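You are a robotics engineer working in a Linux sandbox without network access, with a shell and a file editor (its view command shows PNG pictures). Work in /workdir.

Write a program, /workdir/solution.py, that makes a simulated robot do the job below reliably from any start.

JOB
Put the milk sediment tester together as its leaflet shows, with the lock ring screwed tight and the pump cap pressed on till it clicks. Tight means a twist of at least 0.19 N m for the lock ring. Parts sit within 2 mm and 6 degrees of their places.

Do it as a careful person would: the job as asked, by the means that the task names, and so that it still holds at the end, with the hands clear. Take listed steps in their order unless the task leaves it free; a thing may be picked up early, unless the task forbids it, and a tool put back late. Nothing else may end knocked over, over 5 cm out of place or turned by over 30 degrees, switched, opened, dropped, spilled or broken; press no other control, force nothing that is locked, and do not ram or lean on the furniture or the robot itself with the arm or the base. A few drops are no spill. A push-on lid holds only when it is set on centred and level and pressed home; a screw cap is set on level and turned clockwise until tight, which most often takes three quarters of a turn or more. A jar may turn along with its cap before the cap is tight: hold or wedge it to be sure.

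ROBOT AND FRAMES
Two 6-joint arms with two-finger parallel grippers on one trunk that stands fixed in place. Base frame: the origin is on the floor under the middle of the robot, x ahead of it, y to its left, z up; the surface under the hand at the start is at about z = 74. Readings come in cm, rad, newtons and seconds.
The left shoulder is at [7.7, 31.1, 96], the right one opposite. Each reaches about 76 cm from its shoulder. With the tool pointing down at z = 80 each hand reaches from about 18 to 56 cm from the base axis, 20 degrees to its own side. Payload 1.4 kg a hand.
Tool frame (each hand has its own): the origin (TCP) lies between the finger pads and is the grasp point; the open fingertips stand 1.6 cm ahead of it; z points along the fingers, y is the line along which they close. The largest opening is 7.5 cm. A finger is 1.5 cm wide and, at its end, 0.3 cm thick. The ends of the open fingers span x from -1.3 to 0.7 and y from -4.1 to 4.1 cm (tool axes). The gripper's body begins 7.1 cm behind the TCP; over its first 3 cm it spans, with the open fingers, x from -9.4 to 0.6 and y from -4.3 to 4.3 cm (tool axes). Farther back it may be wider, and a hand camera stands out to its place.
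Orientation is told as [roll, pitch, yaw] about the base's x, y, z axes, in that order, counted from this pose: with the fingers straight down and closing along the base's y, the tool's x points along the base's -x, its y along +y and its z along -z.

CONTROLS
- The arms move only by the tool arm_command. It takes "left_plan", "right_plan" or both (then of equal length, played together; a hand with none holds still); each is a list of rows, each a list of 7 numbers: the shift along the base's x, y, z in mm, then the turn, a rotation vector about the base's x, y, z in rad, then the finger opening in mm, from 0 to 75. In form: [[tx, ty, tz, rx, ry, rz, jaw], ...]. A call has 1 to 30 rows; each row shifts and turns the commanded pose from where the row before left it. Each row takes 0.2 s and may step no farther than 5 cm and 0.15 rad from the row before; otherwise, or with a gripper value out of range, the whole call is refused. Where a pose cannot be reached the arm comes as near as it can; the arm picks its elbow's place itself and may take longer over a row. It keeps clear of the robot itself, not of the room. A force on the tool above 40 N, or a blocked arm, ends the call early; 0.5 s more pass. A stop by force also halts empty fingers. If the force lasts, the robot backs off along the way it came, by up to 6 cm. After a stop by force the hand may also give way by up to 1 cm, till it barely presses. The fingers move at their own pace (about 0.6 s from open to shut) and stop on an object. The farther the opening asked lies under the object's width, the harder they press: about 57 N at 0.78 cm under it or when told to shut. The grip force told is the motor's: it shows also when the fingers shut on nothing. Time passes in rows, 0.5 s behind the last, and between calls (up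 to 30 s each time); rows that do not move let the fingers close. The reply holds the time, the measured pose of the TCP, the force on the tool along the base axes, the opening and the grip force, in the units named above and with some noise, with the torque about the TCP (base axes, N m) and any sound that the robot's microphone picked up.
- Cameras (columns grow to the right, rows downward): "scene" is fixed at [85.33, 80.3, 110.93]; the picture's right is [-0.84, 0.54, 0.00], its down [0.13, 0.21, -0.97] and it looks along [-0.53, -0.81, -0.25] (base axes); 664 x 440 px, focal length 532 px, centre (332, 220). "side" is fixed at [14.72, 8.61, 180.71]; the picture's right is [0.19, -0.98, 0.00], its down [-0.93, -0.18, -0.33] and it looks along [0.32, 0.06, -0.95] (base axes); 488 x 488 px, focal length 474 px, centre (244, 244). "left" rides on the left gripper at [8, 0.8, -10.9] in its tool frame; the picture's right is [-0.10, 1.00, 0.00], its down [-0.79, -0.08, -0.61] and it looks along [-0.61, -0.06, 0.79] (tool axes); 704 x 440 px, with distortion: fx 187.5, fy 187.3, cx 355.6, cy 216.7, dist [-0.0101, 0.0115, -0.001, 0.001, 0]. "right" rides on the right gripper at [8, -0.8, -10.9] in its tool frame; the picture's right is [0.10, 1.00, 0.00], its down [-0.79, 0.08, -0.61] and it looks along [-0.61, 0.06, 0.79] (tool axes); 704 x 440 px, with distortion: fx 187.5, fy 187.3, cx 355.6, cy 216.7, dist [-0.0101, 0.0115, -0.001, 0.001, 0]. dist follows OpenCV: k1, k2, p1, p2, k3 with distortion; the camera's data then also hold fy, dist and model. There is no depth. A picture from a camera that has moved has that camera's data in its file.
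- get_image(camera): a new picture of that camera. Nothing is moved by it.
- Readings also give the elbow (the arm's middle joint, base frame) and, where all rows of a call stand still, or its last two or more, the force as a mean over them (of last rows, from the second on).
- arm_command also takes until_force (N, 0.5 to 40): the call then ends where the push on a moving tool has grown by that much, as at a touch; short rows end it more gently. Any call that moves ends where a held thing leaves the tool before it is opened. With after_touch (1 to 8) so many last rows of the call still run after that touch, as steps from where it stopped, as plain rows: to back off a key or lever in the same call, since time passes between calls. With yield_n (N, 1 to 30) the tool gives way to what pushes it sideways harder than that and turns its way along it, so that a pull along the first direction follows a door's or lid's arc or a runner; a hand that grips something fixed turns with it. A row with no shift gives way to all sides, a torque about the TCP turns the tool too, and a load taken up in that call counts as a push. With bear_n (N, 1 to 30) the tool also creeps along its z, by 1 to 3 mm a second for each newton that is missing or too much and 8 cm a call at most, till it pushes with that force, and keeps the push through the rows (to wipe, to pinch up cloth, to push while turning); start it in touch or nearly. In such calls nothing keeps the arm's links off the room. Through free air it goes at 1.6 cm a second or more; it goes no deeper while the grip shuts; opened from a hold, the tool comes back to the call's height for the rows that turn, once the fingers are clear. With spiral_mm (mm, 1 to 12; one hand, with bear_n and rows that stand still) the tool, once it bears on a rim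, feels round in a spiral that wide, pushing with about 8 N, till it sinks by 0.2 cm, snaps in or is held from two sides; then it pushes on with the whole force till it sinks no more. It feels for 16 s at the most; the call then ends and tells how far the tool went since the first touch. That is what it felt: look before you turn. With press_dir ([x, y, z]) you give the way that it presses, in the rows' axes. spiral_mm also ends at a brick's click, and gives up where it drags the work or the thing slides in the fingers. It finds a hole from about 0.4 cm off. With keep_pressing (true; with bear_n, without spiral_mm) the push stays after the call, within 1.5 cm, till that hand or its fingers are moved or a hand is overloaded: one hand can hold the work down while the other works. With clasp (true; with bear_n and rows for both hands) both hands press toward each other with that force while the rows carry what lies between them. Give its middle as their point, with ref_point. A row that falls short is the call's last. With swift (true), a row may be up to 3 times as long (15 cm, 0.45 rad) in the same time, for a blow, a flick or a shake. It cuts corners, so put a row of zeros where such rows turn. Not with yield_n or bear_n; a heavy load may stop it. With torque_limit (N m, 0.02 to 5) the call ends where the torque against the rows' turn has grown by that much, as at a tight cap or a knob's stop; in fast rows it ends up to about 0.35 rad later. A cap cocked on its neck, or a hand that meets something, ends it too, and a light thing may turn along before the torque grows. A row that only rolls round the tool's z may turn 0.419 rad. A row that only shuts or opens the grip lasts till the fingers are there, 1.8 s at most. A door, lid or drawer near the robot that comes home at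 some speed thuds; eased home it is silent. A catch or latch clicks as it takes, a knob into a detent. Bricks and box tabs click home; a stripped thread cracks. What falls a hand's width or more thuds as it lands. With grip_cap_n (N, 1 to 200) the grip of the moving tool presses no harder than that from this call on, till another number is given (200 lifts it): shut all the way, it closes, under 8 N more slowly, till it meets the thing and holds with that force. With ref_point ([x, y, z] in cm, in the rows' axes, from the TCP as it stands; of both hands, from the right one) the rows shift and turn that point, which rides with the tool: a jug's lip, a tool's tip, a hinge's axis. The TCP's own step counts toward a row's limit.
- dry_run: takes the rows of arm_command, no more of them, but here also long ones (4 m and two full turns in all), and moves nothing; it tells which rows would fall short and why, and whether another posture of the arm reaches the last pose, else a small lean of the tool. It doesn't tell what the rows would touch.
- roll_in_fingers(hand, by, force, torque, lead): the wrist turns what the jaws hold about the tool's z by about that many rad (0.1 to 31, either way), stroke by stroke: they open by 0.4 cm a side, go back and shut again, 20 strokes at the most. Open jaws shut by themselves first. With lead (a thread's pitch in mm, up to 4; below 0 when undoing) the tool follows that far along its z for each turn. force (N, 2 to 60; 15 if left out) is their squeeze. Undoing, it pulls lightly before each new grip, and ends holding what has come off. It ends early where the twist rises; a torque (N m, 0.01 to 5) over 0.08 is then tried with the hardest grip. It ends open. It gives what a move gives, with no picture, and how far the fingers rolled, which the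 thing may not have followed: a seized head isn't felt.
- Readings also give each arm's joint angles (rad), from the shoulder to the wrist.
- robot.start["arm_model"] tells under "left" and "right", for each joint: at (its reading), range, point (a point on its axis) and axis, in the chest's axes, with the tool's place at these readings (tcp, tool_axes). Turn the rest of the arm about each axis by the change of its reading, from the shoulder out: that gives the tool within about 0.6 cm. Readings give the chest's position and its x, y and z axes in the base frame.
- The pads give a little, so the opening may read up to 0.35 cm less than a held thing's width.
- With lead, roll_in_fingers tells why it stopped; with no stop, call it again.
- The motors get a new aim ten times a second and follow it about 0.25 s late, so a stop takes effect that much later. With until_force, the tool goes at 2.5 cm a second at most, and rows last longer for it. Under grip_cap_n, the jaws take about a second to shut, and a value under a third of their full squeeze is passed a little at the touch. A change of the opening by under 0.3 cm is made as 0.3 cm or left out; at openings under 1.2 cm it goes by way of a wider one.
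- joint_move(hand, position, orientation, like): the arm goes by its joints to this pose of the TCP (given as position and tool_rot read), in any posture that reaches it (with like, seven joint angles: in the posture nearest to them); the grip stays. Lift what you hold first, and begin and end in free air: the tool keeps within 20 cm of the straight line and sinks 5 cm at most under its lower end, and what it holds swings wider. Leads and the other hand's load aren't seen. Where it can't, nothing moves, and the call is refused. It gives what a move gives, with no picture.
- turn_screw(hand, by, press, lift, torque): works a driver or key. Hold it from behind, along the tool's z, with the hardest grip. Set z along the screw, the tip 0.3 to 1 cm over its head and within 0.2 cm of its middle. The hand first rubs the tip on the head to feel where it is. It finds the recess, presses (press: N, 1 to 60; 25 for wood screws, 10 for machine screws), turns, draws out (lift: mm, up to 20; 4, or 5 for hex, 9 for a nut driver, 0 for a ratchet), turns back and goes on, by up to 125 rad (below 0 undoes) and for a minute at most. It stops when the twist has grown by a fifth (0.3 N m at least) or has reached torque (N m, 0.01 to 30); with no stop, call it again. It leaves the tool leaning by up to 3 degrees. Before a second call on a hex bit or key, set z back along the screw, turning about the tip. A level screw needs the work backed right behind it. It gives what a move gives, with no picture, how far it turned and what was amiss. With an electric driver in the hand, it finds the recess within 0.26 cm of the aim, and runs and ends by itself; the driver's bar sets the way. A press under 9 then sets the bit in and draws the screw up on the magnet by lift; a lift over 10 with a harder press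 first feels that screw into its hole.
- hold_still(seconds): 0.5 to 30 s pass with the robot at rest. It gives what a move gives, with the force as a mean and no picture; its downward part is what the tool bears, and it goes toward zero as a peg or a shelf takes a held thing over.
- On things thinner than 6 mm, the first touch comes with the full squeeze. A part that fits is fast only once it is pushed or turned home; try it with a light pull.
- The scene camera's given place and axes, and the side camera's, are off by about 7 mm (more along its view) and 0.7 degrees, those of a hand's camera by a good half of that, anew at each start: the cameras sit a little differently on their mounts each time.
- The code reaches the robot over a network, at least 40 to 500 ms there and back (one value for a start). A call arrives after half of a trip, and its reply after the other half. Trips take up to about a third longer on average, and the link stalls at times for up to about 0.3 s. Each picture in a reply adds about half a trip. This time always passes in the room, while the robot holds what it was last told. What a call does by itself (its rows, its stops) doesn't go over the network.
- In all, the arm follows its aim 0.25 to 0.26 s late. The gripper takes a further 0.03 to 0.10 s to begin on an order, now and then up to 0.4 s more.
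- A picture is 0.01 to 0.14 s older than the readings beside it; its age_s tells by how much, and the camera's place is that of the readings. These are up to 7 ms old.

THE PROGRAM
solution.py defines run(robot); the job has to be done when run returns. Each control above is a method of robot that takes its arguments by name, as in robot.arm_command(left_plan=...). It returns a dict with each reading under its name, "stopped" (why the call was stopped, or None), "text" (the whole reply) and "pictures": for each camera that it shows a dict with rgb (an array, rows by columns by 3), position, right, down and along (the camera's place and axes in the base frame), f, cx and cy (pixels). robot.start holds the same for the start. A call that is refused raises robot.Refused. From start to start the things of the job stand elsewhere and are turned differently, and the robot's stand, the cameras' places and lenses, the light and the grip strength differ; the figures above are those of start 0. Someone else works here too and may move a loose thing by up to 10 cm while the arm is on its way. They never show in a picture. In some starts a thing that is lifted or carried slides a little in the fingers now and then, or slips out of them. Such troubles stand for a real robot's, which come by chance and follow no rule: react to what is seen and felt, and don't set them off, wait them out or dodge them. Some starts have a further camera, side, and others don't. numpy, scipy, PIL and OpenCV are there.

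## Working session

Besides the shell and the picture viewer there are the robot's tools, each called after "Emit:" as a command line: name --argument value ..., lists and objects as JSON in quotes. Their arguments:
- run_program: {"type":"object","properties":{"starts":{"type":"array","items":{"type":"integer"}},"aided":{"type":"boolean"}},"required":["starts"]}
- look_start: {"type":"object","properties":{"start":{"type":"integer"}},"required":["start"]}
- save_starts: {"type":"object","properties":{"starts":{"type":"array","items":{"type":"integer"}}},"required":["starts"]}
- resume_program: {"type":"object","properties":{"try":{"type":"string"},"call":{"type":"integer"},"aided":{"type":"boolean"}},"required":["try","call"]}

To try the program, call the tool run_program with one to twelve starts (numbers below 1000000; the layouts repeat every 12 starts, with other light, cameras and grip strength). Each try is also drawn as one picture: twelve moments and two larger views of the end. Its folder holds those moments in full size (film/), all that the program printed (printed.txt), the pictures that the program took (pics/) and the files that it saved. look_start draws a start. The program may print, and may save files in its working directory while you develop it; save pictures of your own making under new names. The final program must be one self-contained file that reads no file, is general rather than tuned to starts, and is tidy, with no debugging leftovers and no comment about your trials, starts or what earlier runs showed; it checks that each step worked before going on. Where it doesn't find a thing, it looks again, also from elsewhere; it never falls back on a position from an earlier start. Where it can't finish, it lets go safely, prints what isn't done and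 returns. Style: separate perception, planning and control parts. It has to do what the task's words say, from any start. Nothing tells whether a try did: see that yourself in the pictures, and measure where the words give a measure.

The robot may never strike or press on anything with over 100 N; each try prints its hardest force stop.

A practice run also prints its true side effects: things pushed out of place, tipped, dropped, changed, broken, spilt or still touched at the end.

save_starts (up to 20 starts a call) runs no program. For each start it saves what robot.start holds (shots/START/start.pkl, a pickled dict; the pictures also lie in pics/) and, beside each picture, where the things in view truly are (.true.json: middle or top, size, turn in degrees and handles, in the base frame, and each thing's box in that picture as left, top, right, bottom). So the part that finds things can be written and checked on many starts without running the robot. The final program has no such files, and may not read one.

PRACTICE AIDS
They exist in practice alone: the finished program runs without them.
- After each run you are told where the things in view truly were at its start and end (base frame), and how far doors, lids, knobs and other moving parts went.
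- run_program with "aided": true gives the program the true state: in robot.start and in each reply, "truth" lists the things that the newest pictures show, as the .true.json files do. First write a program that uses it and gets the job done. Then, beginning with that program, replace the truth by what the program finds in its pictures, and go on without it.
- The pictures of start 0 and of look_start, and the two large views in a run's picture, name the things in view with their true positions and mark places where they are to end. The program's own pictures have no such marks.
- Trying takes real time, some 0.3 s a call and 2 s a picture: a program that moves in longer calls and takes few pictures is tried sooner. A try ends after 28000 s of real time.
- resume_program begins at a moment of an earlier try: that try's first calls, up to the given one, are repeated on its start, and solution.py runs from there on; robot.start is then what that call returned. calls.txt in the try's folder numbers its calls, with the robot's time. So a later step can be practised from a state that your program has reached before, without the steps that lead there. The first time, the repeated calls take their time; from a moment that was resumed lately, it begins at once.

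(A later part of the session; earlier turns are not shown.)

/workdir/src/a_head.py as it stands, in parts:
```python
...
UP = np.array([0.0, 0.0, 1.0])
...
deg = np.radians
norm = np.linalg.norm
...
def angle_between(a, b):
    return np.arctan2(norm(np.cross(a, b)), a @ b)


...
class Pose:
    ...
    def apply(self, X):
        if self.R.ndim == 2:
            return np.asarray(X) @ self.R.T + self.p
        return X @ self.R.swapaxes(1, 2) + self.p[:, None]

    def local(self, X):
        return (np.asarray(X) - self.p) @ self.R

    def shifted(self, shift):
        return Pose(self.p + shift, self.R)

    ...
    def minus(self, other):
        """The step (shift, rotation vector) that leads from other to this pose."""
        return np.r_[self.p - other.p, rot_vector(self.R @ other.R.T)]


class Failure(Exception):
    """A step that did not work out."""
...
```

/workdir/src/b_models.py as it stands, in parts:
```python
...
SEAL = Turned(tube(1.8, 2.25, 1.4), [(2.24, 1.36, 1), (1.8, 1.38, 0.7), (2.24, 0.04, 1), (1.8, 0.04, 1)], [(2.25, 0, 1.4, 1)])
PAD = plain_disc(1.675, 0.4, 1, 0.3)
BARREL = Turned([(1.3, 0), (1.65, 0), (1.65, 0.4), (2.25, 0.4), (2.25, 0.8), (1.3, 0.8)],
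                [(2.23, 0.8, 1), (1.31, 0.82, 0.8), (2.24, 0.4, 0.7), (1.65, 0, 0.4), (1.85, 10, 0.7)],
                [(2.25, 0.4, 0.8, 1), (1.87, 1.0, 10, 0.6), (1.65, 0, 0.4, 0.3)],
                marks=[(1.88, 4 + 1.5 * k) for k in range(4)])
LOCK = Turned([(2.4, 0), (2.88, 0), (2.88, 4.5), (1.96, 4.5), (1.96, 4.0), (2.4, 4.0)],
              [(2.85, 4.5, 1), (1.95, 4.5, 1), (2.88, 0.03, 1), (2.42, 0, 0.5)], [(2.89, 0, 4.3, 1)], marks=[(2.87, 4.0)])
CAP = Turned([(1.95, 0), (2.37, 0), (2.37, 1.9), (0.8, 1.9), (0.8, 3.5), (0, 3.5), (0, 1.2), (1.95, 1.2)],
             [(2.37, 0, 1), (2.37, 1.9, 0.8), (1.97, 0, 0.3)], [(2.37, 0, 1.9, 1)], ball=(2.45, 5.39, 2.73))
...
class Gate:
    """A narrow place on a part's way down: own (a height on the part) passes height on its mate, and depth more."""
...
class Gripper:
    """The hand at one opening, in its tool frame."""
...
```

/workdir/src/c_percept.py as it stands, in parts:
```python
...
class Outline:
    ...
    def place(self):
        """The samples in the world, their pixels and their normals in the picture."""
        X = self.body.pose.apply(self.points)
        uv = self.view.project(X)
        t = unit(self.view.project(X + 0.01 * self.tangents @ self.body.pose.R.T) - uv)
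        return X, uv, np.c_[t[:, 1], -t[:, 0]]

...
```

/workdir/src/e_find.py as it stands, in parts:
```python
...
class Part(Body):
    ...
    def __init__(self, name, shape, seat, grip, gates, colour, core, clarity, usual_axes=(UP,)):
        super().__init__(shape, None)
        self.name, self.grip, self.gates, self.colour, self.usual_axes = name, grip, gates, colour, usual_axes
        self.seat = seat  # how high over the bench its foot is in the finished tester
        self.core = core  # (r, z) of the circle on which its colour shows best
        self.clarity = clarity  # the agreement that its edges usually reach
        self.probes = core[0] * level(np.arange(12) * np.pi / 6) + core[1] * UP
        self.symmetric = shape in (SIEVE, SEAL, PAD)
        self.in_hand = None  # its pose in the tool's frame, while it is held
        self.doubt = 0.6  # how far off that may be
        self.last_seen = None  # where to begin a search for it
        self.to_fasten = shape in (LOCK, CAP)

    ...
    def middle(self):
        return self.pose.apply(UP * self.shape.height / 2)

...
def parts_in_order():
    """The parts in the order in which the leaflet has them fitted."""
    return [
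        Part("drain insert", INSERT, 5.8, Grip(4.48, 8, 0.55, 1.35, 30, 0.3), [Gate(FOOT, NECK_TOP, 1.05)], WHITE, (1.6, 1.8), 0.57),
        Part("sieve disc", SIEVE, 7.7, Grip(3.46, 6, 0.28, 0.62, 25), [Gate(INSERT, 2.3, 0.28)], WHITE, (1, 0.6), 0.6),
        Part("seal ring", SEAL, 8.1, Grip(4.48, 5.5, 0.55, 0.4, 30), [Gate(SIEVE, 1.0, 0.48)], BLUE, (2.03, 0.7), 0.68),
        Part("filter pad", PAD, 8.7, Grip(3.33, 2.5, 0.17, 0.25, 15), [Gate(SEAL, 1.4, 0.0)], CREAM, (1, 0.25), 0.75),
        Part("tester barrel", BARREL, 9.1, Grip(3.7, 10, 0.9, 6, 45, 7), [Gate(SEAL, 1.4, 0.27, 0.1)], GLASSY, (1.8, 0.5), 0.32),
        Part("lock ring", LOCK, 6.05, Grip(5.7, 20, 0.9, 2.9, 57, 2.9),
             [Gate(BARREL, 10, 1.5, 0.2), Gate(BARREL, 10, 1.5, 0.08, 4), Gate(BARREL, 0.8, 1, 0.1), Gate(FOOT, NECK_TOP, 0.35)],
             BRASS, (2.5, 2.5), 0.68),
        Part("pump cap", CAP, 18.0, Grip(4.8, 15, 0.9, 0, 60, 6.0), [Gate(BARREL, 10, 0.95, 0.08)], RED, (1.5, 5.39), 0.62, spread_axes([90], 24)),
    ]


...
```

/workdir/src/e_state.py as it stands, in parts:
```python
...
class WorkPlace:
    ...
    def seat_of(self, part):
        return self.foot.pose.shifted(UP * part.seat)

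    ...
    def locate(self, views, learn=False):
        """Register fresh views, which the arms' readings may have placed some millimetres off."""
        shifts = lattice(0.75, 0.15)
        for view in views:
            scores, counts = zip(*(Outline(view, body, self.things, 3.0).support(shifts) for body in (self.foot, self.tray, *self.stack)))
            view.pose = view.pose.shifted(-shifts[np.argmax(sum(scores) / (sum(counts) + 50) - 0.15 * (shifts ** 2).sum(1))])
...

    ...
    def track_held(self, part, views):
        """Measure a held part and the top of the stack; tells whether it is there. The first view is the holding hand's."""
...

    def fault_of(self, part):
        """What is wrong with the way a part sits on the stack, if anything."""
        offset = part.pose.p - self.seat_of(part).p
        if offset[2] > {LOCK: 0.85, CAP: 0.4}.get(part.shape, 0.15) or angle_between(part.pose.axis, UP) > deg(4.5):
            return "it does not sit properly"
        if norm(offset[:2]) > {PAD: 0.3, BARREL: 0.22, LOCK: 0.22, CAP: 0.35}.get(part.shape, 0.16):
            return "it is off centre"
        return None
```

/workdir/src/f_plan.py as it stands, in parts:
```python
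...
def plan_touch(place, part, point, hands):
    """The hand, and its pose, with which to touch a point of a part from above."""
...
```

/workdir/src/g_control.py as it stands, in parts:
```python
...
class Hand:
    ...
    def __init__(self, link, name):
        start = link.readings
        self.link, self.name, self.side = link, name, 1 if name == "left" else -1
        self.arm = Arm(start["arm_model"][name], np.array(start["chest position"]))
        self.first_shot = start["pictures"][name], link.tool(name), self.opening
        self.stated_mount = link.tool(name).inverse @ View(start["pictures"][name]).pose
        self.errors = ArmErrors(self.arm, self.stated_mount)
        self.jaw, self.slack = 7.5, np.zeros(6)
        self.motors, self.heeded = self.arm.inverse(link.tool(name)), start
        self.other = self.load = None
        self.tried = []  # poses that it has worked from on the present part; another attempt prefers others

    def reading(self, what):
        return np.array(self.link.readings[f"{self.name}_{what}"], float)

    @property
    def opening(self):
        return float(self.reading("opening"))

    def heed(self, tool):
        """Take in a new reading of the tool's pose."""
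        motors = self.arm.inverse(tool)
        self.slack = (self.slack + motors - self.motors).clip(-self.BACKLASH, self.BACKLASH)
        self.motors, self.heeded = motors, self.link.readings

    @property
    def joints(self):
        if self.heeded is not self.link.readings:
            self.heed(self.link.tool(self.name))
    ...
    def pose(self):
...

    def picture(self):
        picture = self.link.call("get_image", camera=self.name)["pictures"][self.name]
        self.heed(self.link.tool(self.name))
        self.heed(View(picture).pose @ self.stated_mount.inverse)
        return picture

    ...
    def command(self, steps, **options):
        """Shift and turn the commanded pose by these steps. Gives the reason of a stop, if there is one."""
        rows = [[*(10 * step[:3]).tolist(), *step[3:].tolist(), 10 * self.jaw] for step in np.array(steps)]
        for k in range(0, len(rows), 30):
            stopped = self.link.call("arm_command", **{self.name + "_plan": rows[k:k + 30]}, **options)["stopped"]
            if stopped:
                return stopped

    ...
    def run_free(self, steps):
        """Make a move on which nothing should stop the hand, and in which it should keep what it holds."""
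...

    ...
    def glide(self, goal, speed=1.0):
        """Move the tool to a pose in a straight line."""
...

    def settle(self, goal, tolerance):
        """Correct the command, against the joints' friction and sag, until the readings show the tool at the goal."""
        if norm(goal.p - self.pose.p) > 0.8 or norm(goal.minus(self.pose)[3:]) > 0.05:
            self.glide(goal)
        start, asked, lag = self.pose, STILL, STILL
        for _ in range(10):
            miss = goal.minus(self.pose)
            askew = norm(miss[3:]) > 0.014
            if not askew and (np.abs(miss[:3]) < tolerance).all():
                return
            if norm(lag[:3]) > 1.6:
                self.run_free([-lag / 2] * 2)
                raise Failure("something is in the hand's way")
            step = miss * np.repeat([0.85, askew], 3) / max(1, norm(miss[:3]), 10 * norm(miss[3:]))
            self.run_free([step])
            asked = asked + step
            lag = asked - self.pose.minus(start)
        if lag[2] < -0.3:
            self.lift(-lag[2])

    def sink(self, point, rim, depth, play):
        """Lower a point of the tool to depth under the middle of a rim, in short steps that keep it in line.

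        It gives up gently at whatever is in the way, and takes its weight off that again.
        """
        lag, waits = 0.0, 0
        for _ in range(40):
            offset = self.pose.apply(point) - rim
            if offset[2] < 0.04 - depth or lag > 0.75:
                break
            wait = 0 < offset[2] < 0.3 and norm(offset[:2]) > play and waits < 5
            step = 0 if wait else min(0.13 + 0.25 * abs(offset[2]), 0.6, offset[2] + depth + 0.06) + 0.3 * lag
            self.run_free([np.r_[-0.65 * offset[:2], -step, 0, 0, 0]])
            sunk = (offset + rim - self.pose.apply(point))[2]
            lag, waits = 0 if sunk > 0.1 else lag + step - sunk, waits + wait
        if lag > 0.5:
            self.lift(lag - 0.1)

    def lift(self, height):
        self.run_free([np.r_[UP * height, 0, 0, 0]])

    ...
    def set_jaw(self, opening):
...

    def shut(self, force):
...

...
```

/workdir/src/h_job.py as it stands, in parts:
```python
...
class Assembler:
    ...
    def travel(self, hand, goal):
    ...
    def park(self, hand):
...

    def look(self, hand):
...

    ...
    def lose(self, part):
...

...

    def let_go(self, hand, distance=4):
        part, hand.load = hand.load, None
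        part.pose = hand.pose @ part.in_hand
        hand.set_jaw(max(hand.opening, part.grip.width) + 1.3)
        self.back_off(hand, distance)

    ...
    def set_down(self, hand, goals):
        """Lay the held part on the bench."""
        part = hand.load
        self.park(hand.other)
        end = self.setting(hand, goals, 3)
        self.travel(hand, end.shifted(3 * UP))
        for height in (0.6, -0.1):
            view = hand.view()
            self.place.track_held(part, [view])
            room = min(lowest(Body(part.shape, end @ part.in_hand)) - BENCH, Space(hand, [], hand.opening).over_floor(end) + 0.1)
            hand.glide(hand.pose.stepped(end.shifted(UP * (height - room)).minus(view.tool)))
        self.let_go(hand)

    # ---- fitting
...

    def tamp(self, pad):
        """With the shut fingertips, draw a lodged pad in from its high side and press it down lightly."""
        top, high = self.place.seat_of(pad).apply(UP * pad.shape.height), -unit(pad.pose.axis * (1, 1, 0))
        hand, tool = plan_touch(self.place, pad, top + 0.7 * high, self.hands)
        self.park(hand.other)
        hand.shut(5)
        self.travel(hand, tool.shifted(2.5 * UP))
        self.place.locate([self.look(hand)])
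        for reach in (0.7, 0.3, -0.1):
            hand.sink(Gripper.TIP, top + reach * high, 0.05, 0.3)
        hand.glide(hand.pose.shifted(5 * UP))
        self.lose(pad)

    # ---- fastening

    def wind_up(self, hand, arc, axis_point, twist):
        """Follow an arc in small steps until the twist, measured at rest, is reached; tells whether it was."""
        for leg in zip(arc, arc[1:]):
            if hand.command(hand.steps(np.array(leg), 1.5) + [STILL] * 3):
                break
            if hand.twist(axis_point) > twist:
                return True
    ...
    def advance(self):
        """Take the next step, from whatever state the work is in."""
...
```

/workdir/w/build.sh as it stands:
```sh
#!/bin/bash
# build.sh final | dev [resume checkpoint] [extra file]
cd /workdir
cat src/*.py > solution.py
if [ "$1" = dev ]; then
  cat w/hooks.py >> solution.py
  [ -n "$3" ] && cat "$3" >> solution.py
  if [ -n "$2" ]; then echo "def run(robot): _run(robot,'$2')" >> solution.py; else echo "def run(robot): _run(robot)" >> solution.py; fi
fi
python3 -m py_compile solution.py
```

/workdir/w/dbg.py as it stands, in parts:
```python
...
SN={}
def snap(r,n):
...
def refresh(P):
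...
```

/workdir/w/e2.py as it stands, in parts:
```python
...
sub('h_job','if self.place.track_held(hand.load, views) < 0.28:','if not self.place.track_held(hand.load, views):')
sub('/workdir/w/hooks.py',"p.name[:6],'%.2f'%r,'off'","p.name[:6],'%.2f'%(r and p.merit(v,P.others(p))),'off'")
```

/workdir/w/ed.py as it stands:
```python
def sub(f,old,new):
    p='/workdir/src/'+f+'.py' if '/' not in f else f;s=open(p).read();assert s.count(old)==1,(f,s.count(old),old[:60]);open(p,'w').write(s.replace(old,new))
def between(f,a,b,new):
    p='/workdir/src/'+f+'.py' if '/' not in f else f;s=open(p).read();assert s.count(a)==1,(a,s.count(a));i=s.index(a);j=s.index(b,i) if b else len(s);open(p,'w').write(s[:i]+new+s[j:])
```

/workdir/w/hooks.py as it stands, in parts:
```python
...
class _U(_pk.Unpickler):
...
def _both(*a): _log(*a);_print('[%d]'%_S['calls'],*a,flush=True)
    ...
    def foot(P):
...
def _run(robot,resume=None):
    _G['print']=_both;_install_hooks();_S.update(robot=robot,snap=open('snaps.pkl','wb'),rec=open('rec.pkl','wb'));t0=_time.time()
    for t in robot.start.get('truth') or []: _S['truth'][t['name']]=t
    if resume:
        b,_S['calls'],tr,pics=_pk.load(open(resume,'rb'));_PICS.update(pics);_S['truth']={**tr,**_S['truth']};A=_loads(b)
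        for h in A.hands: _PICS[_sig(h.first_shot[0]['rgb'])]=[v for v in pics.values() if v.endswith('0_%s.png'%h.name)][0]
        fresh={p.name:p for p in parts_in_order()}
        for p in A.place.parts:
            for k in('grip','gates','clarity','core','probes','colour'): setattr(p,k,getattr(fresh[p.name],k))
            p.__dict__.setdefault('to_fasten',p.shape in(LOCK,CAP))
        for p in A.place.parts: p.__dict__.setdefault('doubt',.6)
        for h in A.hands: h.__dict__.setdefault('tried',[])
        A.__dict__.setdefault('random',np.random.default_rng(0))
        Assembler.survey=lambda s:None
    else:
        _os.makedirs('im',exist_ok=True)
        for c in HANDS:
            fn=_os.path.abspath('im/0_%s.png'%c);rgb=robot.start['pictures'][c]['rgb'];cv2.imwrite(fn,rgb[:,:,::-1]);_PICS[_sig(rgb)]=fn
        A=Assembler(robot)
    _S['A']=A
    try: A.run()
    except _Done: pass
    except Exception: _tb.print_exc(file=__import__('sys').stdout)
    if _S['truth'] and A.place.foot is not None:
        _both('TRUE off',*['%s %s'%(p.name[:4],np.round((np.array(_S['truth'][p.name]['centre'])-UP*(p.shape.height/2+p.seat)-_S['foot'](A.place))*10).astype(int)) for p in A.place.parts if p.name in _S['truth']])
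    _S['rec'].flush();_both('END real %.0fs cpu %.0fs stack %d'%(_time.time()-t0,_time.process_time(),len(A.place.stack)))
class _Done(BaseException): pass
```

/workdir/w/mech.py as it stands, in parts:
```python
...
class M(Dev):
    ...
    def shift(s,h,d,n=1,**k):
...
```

Emit:
resume_program --try "037_start2" --call 704 --aided true

```text
start 2: the program ran to its end; ended at 1319 s after 46 calls; force stops 0; side effects: none; picture: runs/039_start2/film.png
truly, at the start (base frame, cm): drain insert middle [39.5, 20.2, 75.1], turned 50.0 degrees; sieve disc middle [51.7, 9.2, 76.4], turned -86.0 degrees; seal ring middle [58.5, -15.0, 74.7], turned 59.0 degrees; filter pad middle [43.0, 9.0, 76.4], turned -90.0 degrees; tester barrel middle [40.0, -34.9, 79.0], turned -14.0 degrees; lock ring middle [49.2, -28.5, 76.2], turned -124.0 degrees; pump cap middle [42.0, -12.7, 76.4], turned -128.0 degrees; test sample middle [39.0, 38.5, 78.0], turned -90.0 degrees; test sample middle [39.0, 46.0, 78.0], turned -90.0 degrees; test sample middle [39.0, 53.5, 78.0], turned -90.0 degrees; test sample middle [46.5, 38.5, 78.0], turned -90.0 degrees; test sample middle [46.5, 46.0, 78.0], turned -90.0 degrees; test sample middle [46.5, 53.5, 78.0], turned -90.0 degrees; test sample middle [54.0, 38.5, 78.0], turned -90.0 degrees; test sample middle [54.0, 53.5, 78.0], turned -90.0 degrees; clamp knob middle [46.0, -47.5, 75.1], turned -90.0 degrees
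truly, at the end (base frame, cm): drain insert middle [52.1, -5.0, 80.9], turned 7.0 degrees; seal ring middle [52.1, -4.9, 82.8], turned 48.0 degrees; filter pad middle [52.2, -4.8, 82.9], turned -98.0 degrees; tester barrel middle [40.0, -34.9, 79.0], turned -14.0 degrees; lock ring middle [49.2, -28.5, 76.2], turned -124.0 degrees; pump cap middle [42.0, -12.7, 76.4], turned -128.0 degrees; leaflet middle [76.1, -12.1, 87.3], turned -87.0 degrees; test sample middle [39.0, 38.5, 78.0], turned -90.0 degrees; test sample middle [39.0, 46.0, 78.0], turned -90.0 degrees; test sample middle [46.5, 38.5, 78.0], turned -90.0 degrees; test sample middle [46.5, 46.0, 78.0], turned -90.0 degrees; test sample middle [39.0, 53.5, 78.0], turned -90.0 degrees; test sample middle [54.0, 38.5, 78.0], turned -90.0 degrees; test sample middle [46.5, 53.5, 78.0], turned -90.0 degrees; test sample middle [54.0, 53.5, 78.0], turned -90.0 degrees; clamp knob middle [46.0, -47.5, 75.1], turned -90.0 degrees
[737] pad true [0.2 0.2 8.9] 0
[750] pad true [0.2 0.2 8.9] 0
[750] TRUE off drai [1 0 0] siev [-1 -1  2] seal [1 1 0] filt [2 2 0] test [-120 -299  -91] lock [ -28 -235  -61] pump [-100  -77 -197]
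[750] END real 32s cpu 3s stack 4
```

```bash
cd /workdir/w; cat ../runs/039_start2/log.txt | cut -c1-170; python3 - <<'EOF'
from ed import *
between('h_job','    def tamp','    # ---- fastening','''    def tamp(self, pad):
        """With the shut fingertips, press a lodged pad down lightly on its high side and draw it to the middle."""
        offset, slope = (pad.pose.p - self.place.foot.pose.p) * (1, 1, 0), pad.pose.axis * (1, 1, 0)
        spot = self.place.seat_of(pad).p + offset + UP * pad.shape.height - slope * min(8, 0.7 / (norm(slope) + 1e-6))
        hand, tool = plan_touch(self.place, pad, spot, self.hands)
        self.park(hand.other)
        hand.shut(5)
        self.travel(hand, tool.shifted(2.5 * UP))
        self.place.locate([self.look(hand)])
        for share in (0, 0.5, 1):
            hand.sink(Gripper.TIP, spot - share * offset, 0.3, 0.1)
        hand.lift(0.8)
        hand.glide(hand.pose.shifted(4 * UP))
        self.lose(pad)

''')
between('e_state','    def fault_of',None,'''    def fault_of(self, part):
        """What is wrong with the way a part sits on the stack, if anything."""
        offset = part.pose.p - self.seat_of(part).p
        if offset[2] > {LOCK: 0.85, CAP: 0.4}.get(part.shape, 0.15) or angle_between(part.pose.axis, UP) > deg(4.5):
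            return "it does not sit properly"
        if norm(offset[:2]) > {PAD: 0.2, BARREL: 0.22, LOCK: 0.22, CAP: 0.35}.get(part.shape, 0.17) + 0.02 * part.centrings:
            part.centrings += 1
            return "it is off centre"
        return None
''')
sub('e_find','''        self.to_fasten =''','''        self.centrings = 0  # how often it was found off centre; the test allows for more error in measuring each time
        self.to_fasten =''')
sub('/workdir/w/hooks.py',"p.__dict__.setdefault('doubt',.6)","p.__dict__.setdefault('doubt',.6);p.__dict__.setdefault('centrings',0)")
EOF
cat > x_tamp.py <<'EOF'
def _exp(self):
    P=self.place;part=P.next_part
    for k in range(12):
        if part in P.stack: P.stack.pop()
        try: self.advance()
        except Failure as f: _both('FAIL',f)
        if part.pose is not None: _both('pad true',np.round(np.array(_S['truth'][part.name]['centre'])-_S['foot'](P),2),_S['truth'][part.name]['tilt'],'est',part.middle-P.foot.pose.p,part in P.stack)
    raise _Done()
Assembler.assemble=_exp
EOF
./build.sh dev /workdir/runs/037_start2/ck_704.pkl w/x_tamp.py
```

```text
[704 1233s] ==== checkpoint filter
[707 1243s] shut right 0.0 ring 0.00
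[737 1287s] pad true [0.2 0.2 8.9] 0
[737 1287s] ==== checkpoint filter
[750 1318s] #1 held filter 1.07 off [1.5 1.3 0. ] tilt 0.4/0 true off [2. 2. 0.] in hand [ 0.46 -0.04  2.  ]
[750 1318s] pad true [0.2 0.2 8.9] 0
[750 1318s] TRUE off drai [1 0 0] siev [-1 -1  2] seal [1 1 0] filt [2 2 0] test [-120 -299  -91] lock [ -28 -235  -61] pump [-100  -77 -197]
[750 1318s] END real 32s cpu 3s stack 4
```

Emit:
resume_program --try "037_start2" --call 704 --aided true

```text
start 2: the program ran to its end; ended at 1758 s after 308 calls; force stops 0; side effects: none; picture: runs/040_start2/film.png
truly, at the start (base frame, cm): drain insert middle [39.5, 20.2, 75.1], turned 50.0 degrees; sieve disc middle [51.7, 9.2, 76.4], turned -86.0 degrees; seal ring middle [58.5, -15.0, 74.7], turned 59.0 degrees; filter pad middle [43.0, 9.0, 76.4], turned -90.0 degrees; tester barrel middle [40.0, -34.9, 79.0], turned -14.0 degrees; lock ring middle [49.2, -28.5, 76.2], turned -124.0 degrees; pump cap middle [42.0, -12.7, 76.4], turned -128.0 degrees; test sample middle [39.0, 38.5, 78.0], turned -90.0 degrees; test sample middle [39.0, 46.0, 78.0], turned -90.0 degrees; test sample middle [39.0, 53.5, 78.0], turned -90.0 degrees; test sample middle [46.5, 38.5, 78.0], turned -90.0 degrees; test sample middle [46.5, 46.0, 78.0], turned -90.0 degrees; test sample middle [46.5, 53.5, 78.0], turned -90.0 degrees; test sample middle [54.0, 38.5, 78.0], turned -90.0 degrees; test sample middle [54.0, 53.5, 78.0], turned -90.0 degrees; clamp knob middle [46.0, -47.5, 75.1], turned -90.0 degrees
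truly, at the end (base frame, cm): drain insert middle [51.9, -5.0, 80.9], turned 7.0 degrees; seal ring middle [51.8, -5.1, 82.8], turned 42.0 degrees; filter pad middle [51.7, -5.1, 82.9], turned -98.0 degrees; tester barrel middle [40.0, -34.9, 79.0], turned -14.0 degrees; lock ring middle [49.2, -28.5, 76.2], turned -124.0 degrees; pump cap middle [42.0, -12.7, 76.4], turned -128.0 degrees; leaflet middle [76.1, -12.1, 87.3], turned -87.0 degrees; test sample middle [39.0, 38.5, 78.0], turned -90.0 degrees; test sample middle [39.0, 46.0, 78.0], turned -90.0 degrees; test sample middle [46.5, 38.5, 78.0], turned -90.0 degrees; test sample middle [46.5, 46.0, 78.0], turned -90.0 degrees; test sample middle [39.0, 53.5, 78.0], turned -90.0 degrees; test sample middle [54.0, 38.5, 78.0], turned -90.0 degrees; test sample middle [46.5, 53.5, 78.0], turned -90.0 degrees; test sample middle [54.0, 53.5, 78.0], turned -90.0 degrees; clamp knob middle [46.0, -47.5, 75.1], turned -90.0 degrees
[762] pad true [-0.3 -0.1  8.9] 0 est [-0.18 -0.11  8.9 ] False
[817] pad true [-0.2 -0.1  8.9] 0 est [-0.16 -0.1   8.9 ] True
[871] pad true [-0.3 -0.1  8.9] 0 est [-0.18 -0.14  8.89] False
[916] pad true [-0.2 -0.2  8.9] 0 est [-0.16 -0.16  8.9 ] True
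[966] pad true [0.  0.  8.9] 0 est [ 0.03 -0.02  8.9 ] True
[1012] pad true [-0.3 -0.1  8.9] 0 est [-0.19 -0.12  8.9 ] True
[1012] TRUE off drai [-1  0  0] siev [-1 -1  2] seal [-2 -1  0] filt [-3 -1  0] test [-120 -299  -91] lock [ -28 -235  -61] pump [-100  -77 -197]
[1012] END real 193s cpu 15s stack 4
```

```bash
cd /workdir/w; cat t30.py; python3 t30.py 040_start2 right 1 60 | cut -c1-170
```

```text
from dbg import *
R=rec(sys.argv[1]);h=sys.argv[2];a,b=int(sys.argv[3]),int(sys.argv[4]);arm=ARMS[h];p0=None
for n,name,k,r in R:
    if h+'_position' not in r or not a<=n<=b: continue
    p=rpose(r,h);p0=p0 or p;d=p.minus(p0);rows=np.array(k.get(h+'_plan',np.zeros((1,7))));s=rows[:,:6].sum(0)
    print(n,name[:4],'%.1f'%r['time'],len(rows),'cmd',s[:3].round(0),np.degrees(s[3:]).round(0),'at',(d[:3]*10).round(1),np.degrees(d[3:]).round(1),'F',r[h+'_wrist_force'],'T',r[h+'_ft_torque'],r[h+'_opening'],(r['stopped'] or '')[:60])
```

```bash
cd /workdir/w; python3 t30.py 040_start2 right 708 752 | cut -c1-130
```

```text
708 arm_ 1246.0 11 cmd [  5. 113. -28.] [-9. 31. 24.] at [0. 0. 0.] [0. 0. 0.] F [-3.0, -1.4, -0.7] T [0.0, -0.02, -0.08] 0.0 
709 hold 1247.2 1 cmd [0. 0. 0.] [0. 0. 0.] at [0. 0. 0.] [0. 0. 0.] F [-2.3, -1.2, -1.0] T [0.01, -0.03, -0.03] 0.0 
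711 arm_ 1249.4 3 cmd [-2.  3. -6.] [0. 0. 0.] at [-2.2  5.  -3.8] [-0.   0.1  0.4] F [-0.9, -1.4, 0.4] T [0.02, 0.01, 0.02] 0.0 
712 arm_ 1250.8 3 cmd [-0. -1. -6.] [0. 0. 0.] at [-2.4  4.6 -8.8] [-0.1  0.2  0.4] F [-0.1, 0.4, 0.4] T [-0.02, 0.05, 0.02] 0.0 
713 arm_ 1252.2 3 cmd [ 0. -1. -6.] [0. 0. 0.] at [ -2.1   3.9 -15.2] [-0.1  0.3  0.3] F [0.4, 0.4, 0.5] T [0.0, 0.02, 0.01] 0.0 
714 arm_ 1253.6 3 cmd [ 0. -1. -4.] [0. 0. 0.] at [ -2.8   3.2 -18.9] [-0.1  0.3  0.3] F [1.3, 0.2, 0.4] T [-0.01, 0.06, -0.01] 0.
715 arm_ 1255.0 3 cmd [ 1. -0. -3.] [0. 0. 0.] at [ -1.8   2.8 -21.4] [-0.1  0.3  0.3] F [1.2, 1.1, 1.3] T [-0.01, 0.07, -0.02] 0.
716 arm_ 1256.4 3 cmd [ 0. -1. -2.] [0. 0. 0.] at [ -1.6   3.8 -22.7] [-0.1  0.2  0.3] F [0.5, -0.4, 1.4] T [-0.02, 0.03, 0.0] 0.0
717 arm_ 1257.8 3 cmd [-0. -1. -2.] [0. 0. 0.] at [ -1.9   3.1 -25.1] [-0.1  0.2  0.3] F [1.0, -0.5, 1.4] T [-0.02, 0.05, 0.0] 0.0
718 arm_ 1259.2 3 cmd [ 0. -1.  0.] [0. 0. 0.] at [ -1.7   2.6 -25.2] [-0.1  0.2  0.3] F [0.4, 0.4, 1.1] T [-0.05, 0.07, -0.03] 0.
719 arm_ 1260.6 3 cmd [ 0. -1.  0.] [0. 0. 0.] at [ -1.5   2.4 -25.3] [-0.1  0.2  0.3] F [-1.9, 0.7, 1.6] T [-0.02, 0.0, -0.02] 0.
720 arm_ 1262.1 3 cmd [ 0. -1.  0.] [0. 0. 0.] at [ -0.9   1.5 -25.3] [-0.1  0.2  0.3] F [0.0, 1.2, -0.7] T [0.01, 0.02, -0.02] 0.
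721 arm_ 1263.5 3 cmd [-0. -0. -1.] [0. 0. 0.] at [ -0.4   1.6 -25.4] [ 0.  -0.1  0.3] F [0.8, 1.0, 1.6] T [-0.05, 0.03, -0.03] 0.
722 arm_ 1264.9 3 cmd [-0. -0. -2.] [0. 0. 0.] at [  0.4   1.9 -25.3] [ 0.1 -0.3  0.3] F [0.8, 0.9, 2.0] T [-0.04, 0.06, -0.02] 0.
723 arm_ 1266.2 3 cmd [-1. -1.  0.] [0. 0. 0.] at [  0.5   1.7 -25.4] [ 0.3 -0.4  0.3] F [2.2, 0.2, 2.6] T [-0.07, 0.04, -0.04] 0.
724 arm_ 1267.7 3 cmd [-1. -0.  0.] [0. 0. 0.] at [  0.4   1.6 -25.4] [ 0.5 -0.7  0.4] F [1.0, 2.1, 1.2] T [-0.06, 0.01, 0.03] 0.0
725 arm_ 1269.1 3 cmd [-1. -0. -2.] [0. 0. 0.] at [  0.4   1.7 -25.6] [ 0.5 -0.8  0.4] F [1.7, 1.6, 2.5] T [-0.05, 0.04, -0.01] 0.
726 arm_ 1270.5 3 cmd [-1. -0. -3.] [0. 0. 0.] at [  0.7   1.8 -25.8] [ 0.7 -1.1  0.4] F [1.2, 1.1, 3.3] T [-0.06, 0.05, -0.01] 0.
727 arm_ 1272.0 3 cmd [0. 0. 7.] [0. 0. 0.] at [  0.5   2.1 -25.3] [ 0.7 -1.1  0.4] F [0.1, 0.9, 0.1] T [0.03, -0.05, -0.03] 0.0 
728 arm_ 1273.3 3 cmd [-1.  0.  0.] [0. 0. 0.] at [  0.2   2.4 -25.5] [ 0.7 -1.1  0.4] F [0.5, 1.0, 0.4] T [0.06, -0.07, 0.0] 0.0 
729 arm_ 1274.8 3 cmd [-1.  0.  0.] [0. 0. 0.] at [ -0.6   2.5 -24.9] [ 0.7 -1.1  0.5] F [2.3, 0.7, 0.4] T [0.06, -0.07, -0.04] 0.
730 arm_ 1276.2 3 cmd [-1.  1.  0.] [0. 0. 0.] at [ -1.5   2.5 -25.4] [ 0.6 -1.1  0.5] F [2.4, 1.5, 1.0] T [0.0, 0.0, 0.03] 0.0 
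731 arm_ 1277.6 3 cmd [-0.  1.  0.] [0. 0. 0.] at [ -3.    2.8 -25.3] [ 0.5 -1.   0.6] F [3.4, 0.1, 0.4] T [0.03, 0.0, 0.01] 0.0 
732 arm_ 1279.0 3 cmd [0. 1. 0.] [0. 0. 0.] at [ -3.1   2.9 -25.5] [ 0.5 -1.   0.6] F [0.3, -0.2, 0.0] T [0.03, -0.04, 0.05] 0.0 
733 arm_ 1280.4 3 cmd [ 0.  1. -1.] [0. 0. 0.] at [ -3.2   3.1 -25.6] [ 0.5 -1.   0.5] F [0.7, -0.4, 1.6] T [-0.02, 0.02, 0.04] 0.
734 arm_ 1281.8 3 cmd [ 0.  1. -2.] [0. 0. 0.] at [ -3.1   3.2 -25.7] [ 0.5 -1.   0.5] F [0.6, -0.6, 1.7] T [-0.03, 0.04, 0.03] 0.
735 arm_ 1283.2 3 cmd [ 0.  1. -2.] [0. 0. 0.] at [ -3.1   3.4 -25.6] [ 0.4 -1.1  0.5] F [-0.7, -1.1, 2.6] T [-0.04, 0.04, 0.03] 0
736 arm_ 1284.6 3 cmd [ 0.  1. -3.] [0. 0. 0.] at [ -2.6   3.8 -25.9] [ 0.4 -1.2  0.5] F [-0.9, -0.9, 3.5] T [-0.06, 0.09, 0.0] 0.
737 arm_ 1286.0 3 cmd [0. 0. 7.] [0. 0. 0.] at [ -3.    4.5 -25.5] [ 0.3 -1.1  0.4] F [-1.3, -1.7, 1.3] T [0.02, -0.08, 0.04] 0.0 
738 arm_ 1287.3 3 cmd [0. 1. 0.] [0. 0. 0.] at [ -2.9   5.  -25.5] [ 0.3 -1.1  0.4] F [-2.5, -1.5, 1.2] T [0.03, -0.04, 0.02] 0.0 
739 arm_ 1288.8 3 cmd [ 0.  1. -1.] [0. 0. 0.] at [ -2.5   5.9 -25.5] [ 0.2 -1.2  0.2] F [-2.2, -0.6, 1.7] T [-0.02, -0.04, 0.02] 
740 arm_ 1290.2 3 cmd [-0.  0. -2.] [0. 0. 0.] at [ -1.5   6.3 -25.7] [ 0.3 -1.2  0.2] F [-1.8, -2.1, 1.9] T [-0.01, -0.01, 0.02] 
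741 arm_ 1291.6 3 cmd [-1. -0.  0.] [0. 0. 0.] at [ -1.5   6.4 -25.7] [ 0.3 -1.2  0.2] F [-1.4, -1.8, 1.6] T [-0.02, 0.01, 0.03] 0
742 arm_ 1293.0 3 cmd [-1. -0.  0.] [0. 0. 0.] at [ -1.6   6.5 -25.6] [ 0.3 -1.2  0.2] F [-0.2, 0.1, 2.1] T [-0.01, 0.0, 0.02] 0.0
743 arm_ 1294.3 3 cmd [-1. -0.  0.] [0. 0. 0.] at [ -1.5   6.5 -25.7] [ 0.3 -1.3  0.2] F [2.0, 0.5, 2.5] T [-0.07, 0.05, 0.05] 0.0
744 arm_ 1295.7 3 cmd [-1. -0.  0.] [0. 0. 0.] at [ -1.5   6.5 -25.7] [ 0.4 -1.4  0.3] F [1.9, -0.6, 3.8] T [-0.06, 0.05, 0.01] 0.
745 arm_ 1297.1 3 cmd [-1. -0. -2.] [0. 0. 0.] at [ -1.4   6.4 -25.8] [ 0.5 -1.5  0.3] F [1.0, 0.6, 3.5] T [-0.06, 0.01, 0.01] 0.0
746 arm_ 1298.5 3 cmd [-1. -0. -3.] [0. 0. 0.] at [ -1.3   6.3 -26.1] [ 0.6 -1.9  0.3] F [1.9, 0.7, 3.9] T [-0.09, 0.0, 0.0] 0.0 
747 arm_ 1299.9 3 cmd [0. 0. 7.] [0. 0. 0.] at [ -1.5   6.  -25.6] [ 0.6 -1.9  0.3] F [2.7, 1.0, 1.7] T [-0.01, -0.05, 0.04] 0.0 
748 arm_ 1301.3 3 cmd [0. 0. 8.] [0. 0. 0.] at [ -7.7   3.1 -25. ] [-0.  -0.6  0.2] F [1.8, 0.5, -0.2] T [0.05, -0.07, 0.07] 0.0 
749 arm_ 1303.7 8 cmd [-0. -0. 40.] [ 0.  0. -0.] at [-13.1   2.4  10.2] [-0.6  0.8  0.4] F [0.7, -0.3, -1.1] T [0.01, -0.03, 0.01
750 arm_ 1307.9 17 cmd [-214. -265.  106.] [ -5.  19. -30.] at [-225.3 -260.4  119.9] [ -5.   20.3 -28.7] F [0.8, 0.6, 1.2] T [0.0
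751 arm_ 1310.7 1 cmd [0. 0. 0.] [0. 0. 0.] at [-225.3 -260.4  119.8] [ -5.   20.4 -28.7] F [1.5, 0.3, 1.0] T [-0.04, 0.01, 0.02] 
752 hold 1312.0 1 cmd [0. 0. 0.] [0. 0. 0.] at [-225.4 -260.5  119.8] [ -5.   20.4 -28.7] F [0.2, 1.1, 0.1] T [-0.02, -0.01, 0.0] 
```

```bash
cd /workdir/w; python3 - <<'EOF'
from ed import *
between('g_control','        lag, waits = 0.0, 0','    def lift','''        lag, waits = np.zeros(3), 0
        for _ in range(40):
            offset = self.pose.apply(point) - rim
            if offset[2] < 0.04 - depth or lag[2] < -0.75:
                break
            wait = 0 < offset[2] < 0.3 and norm(offset[:2]) > play and waits < 5
            down = 0 if wait else min(0.13 + 0.25 * abs(offset[2]), 0.6, offset[2] + depth + 0.06) - 0.3 * lag[2]
            step = np.r_[-0.65 * offset[:2], -down]
            self.shift(step)
            moved = self.pose.apply(point) - rim - offset
            lag, waits = (moved[2] > -0.1) * (lag + step - moved), waits + wait
        if lag[2] < -0.5:
            self.shift(-lag - 0.1 * UP)

''')
sub('g_control','''    def lift(self, height):
        self.run_free([np.r_[UP * height, 0, 0, 0]])''','''    def shift(self, step):
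        self.run_free([np.r_[step, 0, 0, 0]])''')
sub('g_control','self.lift(-lag[2])','self.shift(-lag[:3])')
sub('h_job','''            hand.lift(0.8)
        raise''','''            hand.shift(0.8 * UP)
        raise''')
sub('h_job','''        hand.lift(0.8)
''','''        hand.shift(0.8 * UP)
''')
sub('h_job','for share in (0, 0.5, 1):','for share in (0, 1):')
EOF
./build.sh dev /workdir/runs/037_start2/ck_704.pkl w/x_tamp.py
```

```text
(no output)
```

Emit:
resume_program --try "037_start2" --call 704 --aided true

```text
start 2: the program ran to its end; ended at 1643 s after 225 calls; force stops 0; side effects: none; picture: runs/041_start2/film.png
truly, at the start (base frame, cm): drain insert middle [39.5, 20.2, 75.1], turned 50.0 degrees; sieve disc middle [51.7, 9.2, 76.4], turned -86.0 degrees; seal ring middle [58.5, -15.0, 74.7], turned 59.0 degrees; filter pad middle [43.0, 9.0, 76.4], turned -90.0 degrees; tester barrel middle [40.0, -34.9, 79.0], turned -14.0 degrees; lock ring middle [49.2, -28.5, 76.2], turned -124.0 degrees; pump cap middle [42.0, -12.7, 76.4], turned -128.0 degrees; test sample middle [39.0, 38.5, 78.0], turned -90.0 degrees; test sample middle [39.0, 46.0, 78.0], turned -90.0 degrees; test sample middle [39.0, 53.5, 78.0], turned -90.0 degrees; test sample middle [46.5, 38.5, 78.0], turned -90.0 degrees; test sample middle [46.5, 46.0, 78.0], turned -90.0 degrees; test sample middle [46.5, 53.5, 78.0], turned -90.0 degrees; test sample middle [54.0, 38.5, 78.0], turned -90.0 degrees; test sample middle [54.0, 53.5, 78.0], turned -90.0 degrees; clamp knob middle [46.0, -47.5, 75.1], turned -90.0 degrees
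truly, at the end (base frame, cm): drain insert middle [52.1, -5.0, 80.9], turned 7.0 degrees; seal ring middle [52.1, -4.9, 82.8], turned 48.0 degrees; filter pad middle [52.3, -4.9, 82.9], turned -96.0 degrees; tester barrel middle [40.0, -34.9, 79.0], turned -14.0 degrees; lock ring middle [49.2, -28.5, 76.2], turned -124.0 degrees; pump cap middle [42.0, -12.7, 76.4], turned -128.0 degrees; leaflet middle [76.1, -12.1, 87.3], turned -87.0 degrees; test sample middle [39.0, 38.5, 78.0], turned -90.0 degrees; test sample middle [39.0, 46.0, 78.0], turned -90.0 degrees; test sample middle [46.5, 38.5, 78.0], turned -90.0 degrees; test sample middle [46.5, 46.0, 78.0], turned -90.0 degrees; test sample middle [39.0, 53.5, 78.0], turned -90.0 degrees; test sample middle [54.0, 38.5, 78.0], turned -90.0 degrees; test sample middle [46.5, 53.5, 78.0], turned -90.0 degrees; test sample middle [54.0, 53.5, 78.0], turned -90.0 degrees; clamp knob middle [46.0, -47.5, 75.1], turned -90.0 degrees
[751] pad true [0.2 0.2 8.9] 0 est [0.14 0.1  8.9 ] True
[786] pad true [0.2 0.2 8.9] 0 est [0.19 0.1  8.9 ] False
[820] pad true [0.2 0.2 8.9] 0 est [0.18 0.1  8.9 ] True
[855] pad true [0.3 0.1 8.9] 0 est [0.21 0.07 8.9 ] False
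[894] pad true [0.3 0.1 8.9] 0 est [0.22 0.05 8.9 ] True
[929] pad true [0.3 0.1 8.9] 0 est [0.23 0.05 8.9 ] True
[929] TRUE off drai [1 0 0] siev [-1 -1  2] seal [1 1 0] filt [3 1 0] test [-120 -299  -91] lock [ -28 -235  -61] pump [-100  -77 -197]
[929] END real 157s cpu 15s stack 4
```

```bash
cd /workdir/w; python3 t30.py 037_start2 left 690 704 | cut -c1-150; python3 - <<'EOF'
from dbg import *
for r,ns in (('037_start2',(107,110,114)),):
    for n in ns:
        P,a,k,T=snap(r,n);part,views=a[:2];refresh(P);P.track_held(part,views)
        print(n,'corner over foot %.2f'%part.in_hand.local(Gripper.CORNER)[2],'tilt',np.degrees(angle_between(views[0].tool.axis,-UP)))
EOF
S=380 H=4 python3 t25.py 037_start2 114 115
```

```text
690 arm_ 1218.0 3 cmd [ 0. -0. -3.] [0. 0. 0.] at [0. 0. 0.] [0. 0. 0.] F [1.2, -0.7, 0.3] T [0.01, 0.0, -0.03] 3.31 
691 arm_ 1219.5 3 cmd [ 0. -0. -1.] [0. 0. 0.] at [ 0.   0.  -0.1] [0. 0. 0.] F [1.1, -0.7, 0.4] T [0.01, 0.07, 0.01] 3.31 
692 arm_ 1220.9 3 cmd [ 0. -0. -2.] [0. 0. 0.] at [ 0.8 -0.5 -0.5] [-0.1 -0.1 -0. ] F [0.1, 1.5, 0.0] T [0.0, 0.0, -0.04] 3.31 
695 arm_ 1223.9 3 cmd [-0.  0. -3.] [0. 0. 0.] at [ 1.4 -0.7 -1.9] [-0.3 -0.3 -0. ] F [1.0, 0.1, 0.4] T [0.03, 0.04, -0.01] 3.31 
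696 arm_ 1225.3 3 cmd [-1.  1. -2.] [0. 0. 0.] at [ 0.3 -0.3 -6.1] [-0.2 -0.2 -0. ] F [2.6, -2.1, 1.3] T [0.0, 0.03, -0.02] 3.31 
699 arm_ 1228.6 3 cmd [0. 0. 0.] [0. 0. 0.] at [ 0.8  0.  -6. ] [ 0.1 -0.4  0.4] F [2.0, -0.9, 0.7] T [0.0, 0.09, -0.04] 4.61 
700 hold 1229.8 1 cmd [0. 0. 0.] [0. 0. 0.] at [ 0.8  0.  -5.9] [ 0.1 -0.4  0.4] F [2.9, -2.1, 0.4] T [0.01, 0.08, -0.02] 4.61 
701 arm_ 1232.0 7 cmd [-9.  7. 38.] [0. 0. 0.] at [-8.7  7.8 22.8] [0.4 0.1 0.4] F [0.3, 0.1, -1.0] T [0.02, -0.02, -0.02] 4.61 
702 hold 1233.4 1 cmd [0. 0. 0.] [0. 0. 0.] at [-8.7  7.8 22.9] [0.4 0.1 0.4] F [-0.2, 0.6, -0.5] T [0.01, 0.0, -0.03] 4.61 
107 corner over foot 0.19 tilt 29.48026187108838
110 corner over foot 0.29 tilt 31.081294350280807
114 corner over foot 0.27 tilt 30.587466311864535
114 track_held True edges 0.56 n=75 colour 0.74 [-0.39 -0.33 -0.39] 1
115 inspect 0.9858916602180302 edges 0.81 n=38 colour 0.68 [-0.19  0.12 -0.67] 6
```

View /workdir/w/a.png

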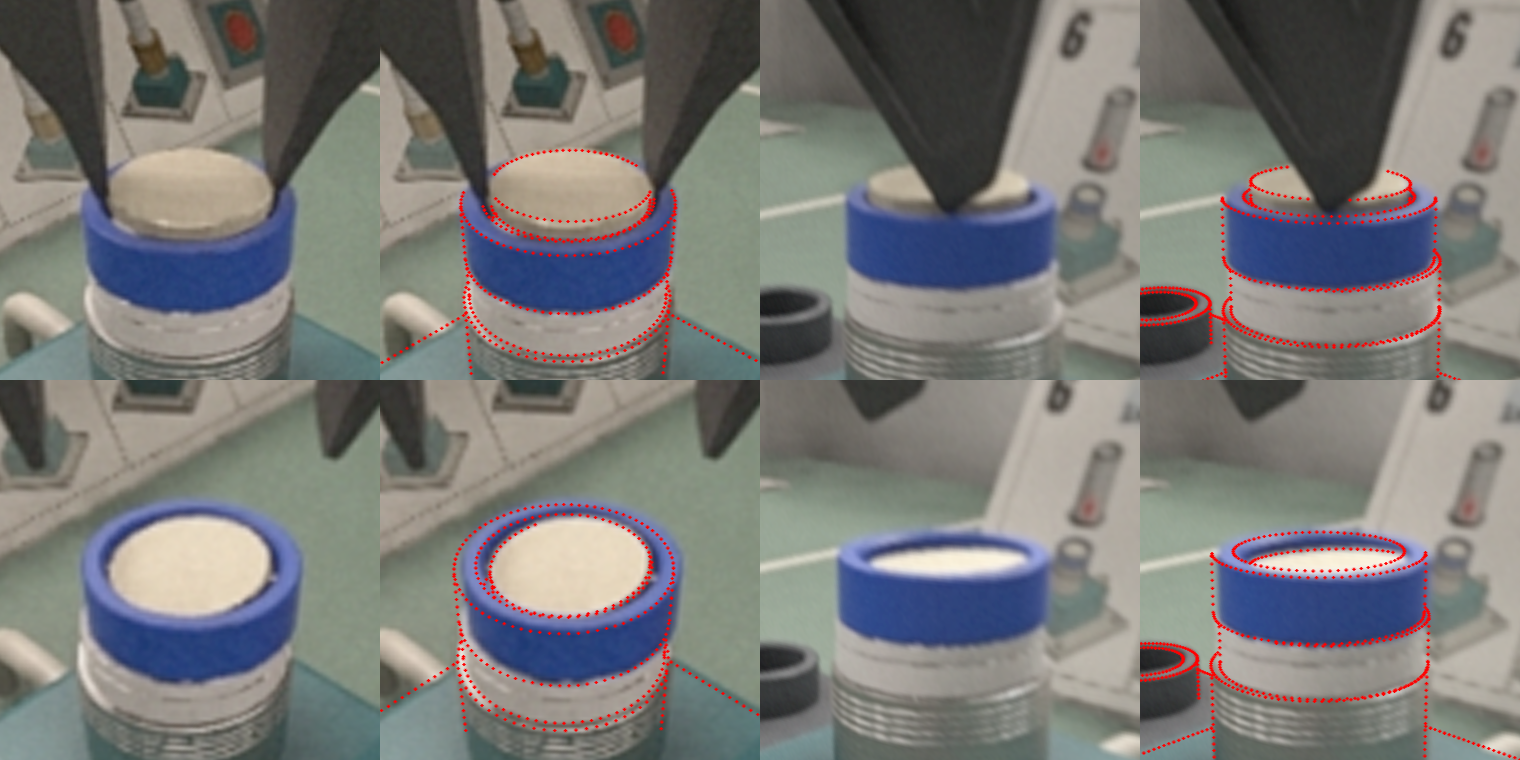

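```bash
cd /workdir/w; python3 - <<'EOF'
from ed import *
sub('g_control','''        self.jaw, self.slack = 7.5, np.zeros(6)
''','''        self.jaw, self.slack, self.asked = 7.5, np.zeros(6), np.zeros(3)
''')
sub('g_control','''        rows = [[*(10''','''        self.asked = self.asked + np.sum(steps, 0)[:3]
        rows = [[*(10''')
sub('g_control','''    def picture(self):''','''    @property
    def strain(self):
        """How far the command is ahead of the tool; only its changes mean something."""
        return self.asked - self.link.tool(self.name).p

    def picture(self):''')
between('g_control','        start, asked, lag = self.pose','    def sink','''        easy = self.strain
        for _ in range(10):
            miss = goal.minus(self.pose)
            askew = norm(miss[3:]) > 0.014
            if not askew and (np.abs(miss[:3]) < tolerance).all():
                return
            if norm(self.strain - easy) > 1.6:
                self.shift(easy - self.strain)
                raise Failure("something is in the hand's way")
            self.run_free([miss * np.repeat([0.85, askew], 3) / max(1, norm(miss[:3]), 10 * norm(miss[3:]))])
        if (self.strain - easy)[2] < -0.3:
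            self.shift(easy - self.strain)

''')
between('g_control','        lag, waits = np.zeros(3), 0','    def shift','''        easy, waits = self.strain, 0
        for _ in range(40):
            offset, lag = self.pose.apply(point) - rim, (easy - self.strain)[2]
            if offset[2] < 0.04 - depth or lag > 0.75:
                break
            wait = 0 < offset[2] < 0.3 and norm(offset[:2]) > play and waits < 5
            down = 0 if wait else min(0.13 + 0.25 * abs(offset[2]), 0.6, offset[2] + depth + 0.06) + 0.3 * max(lag, 0)
            self.shift(np.r_[-0.65 * offset[:2], -down])
            waits += wait
            if (self.pose.apply(point) - rim)[2] < offset[2] - 0.1:
                easy = self.strain
        if (easy - self.strain)[2] > 0.5:
            self.shift(easy - self.strain - 0.1 * UP)

''')
sub('h_job','''        for share in (0, 1):
            hand.sink(Gripper.TIP, spot - share * offset, 0.3, 0.1)
        hand.shift(0.8 * UP)
''','''        hand.sink(Gripper.TIP, spot, 0.3, 0.1)
        easy, goal = hand.strain, hand.pose.shifted(-offset)
        hand.shift(-0.3 * UP)
        hand.settle(goal, (0.06, 0.06, 0.5))
        hand.shift(easy - hand.strain + 0.3 * UP)
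        hand.shift(0.6 * UP)
''')
sub('h_job','''    def let_go(self, hand, distance=4):
        part, hand.load = hand.load, None
        part.pose = hand.pose @ part.in_hand
        hand.set_jaw(max(hand.opening, part.grip.width) + 1.3)''','''    def let_go(self, hand, distance=4, opening=1.3):
        part, hand.load = hand.load, None
        part.pose = hand.pose @ part.in_hand
        hand.set_jaw(max(hand.opening, part.grip.width) + opening)''')
sub('h_job','''        self.let_go(hand)
        fault =''','''        self.let_go(hand, opening=0.35 if part.shape is PAD else 1.3)  # opened wider, the fingertips would drag the seal
        fault =''')
sub('e_find','Gate(SEAL, 1.4, 0.0)','Gate(SEAL, 1.4, -0.06)')
sub('/workdir/w/hooks.py',"h.__dict__.setdefault('tried',[])","h.__dict__.setdefault('tried',[]);h.__dict__.setdefault('asked',np.zeros(3))")
EOF
./build.sh dev /workdir/runs/037_start2/ck_704.pkl w/x_tamp.py
```

```text
(no output)
```

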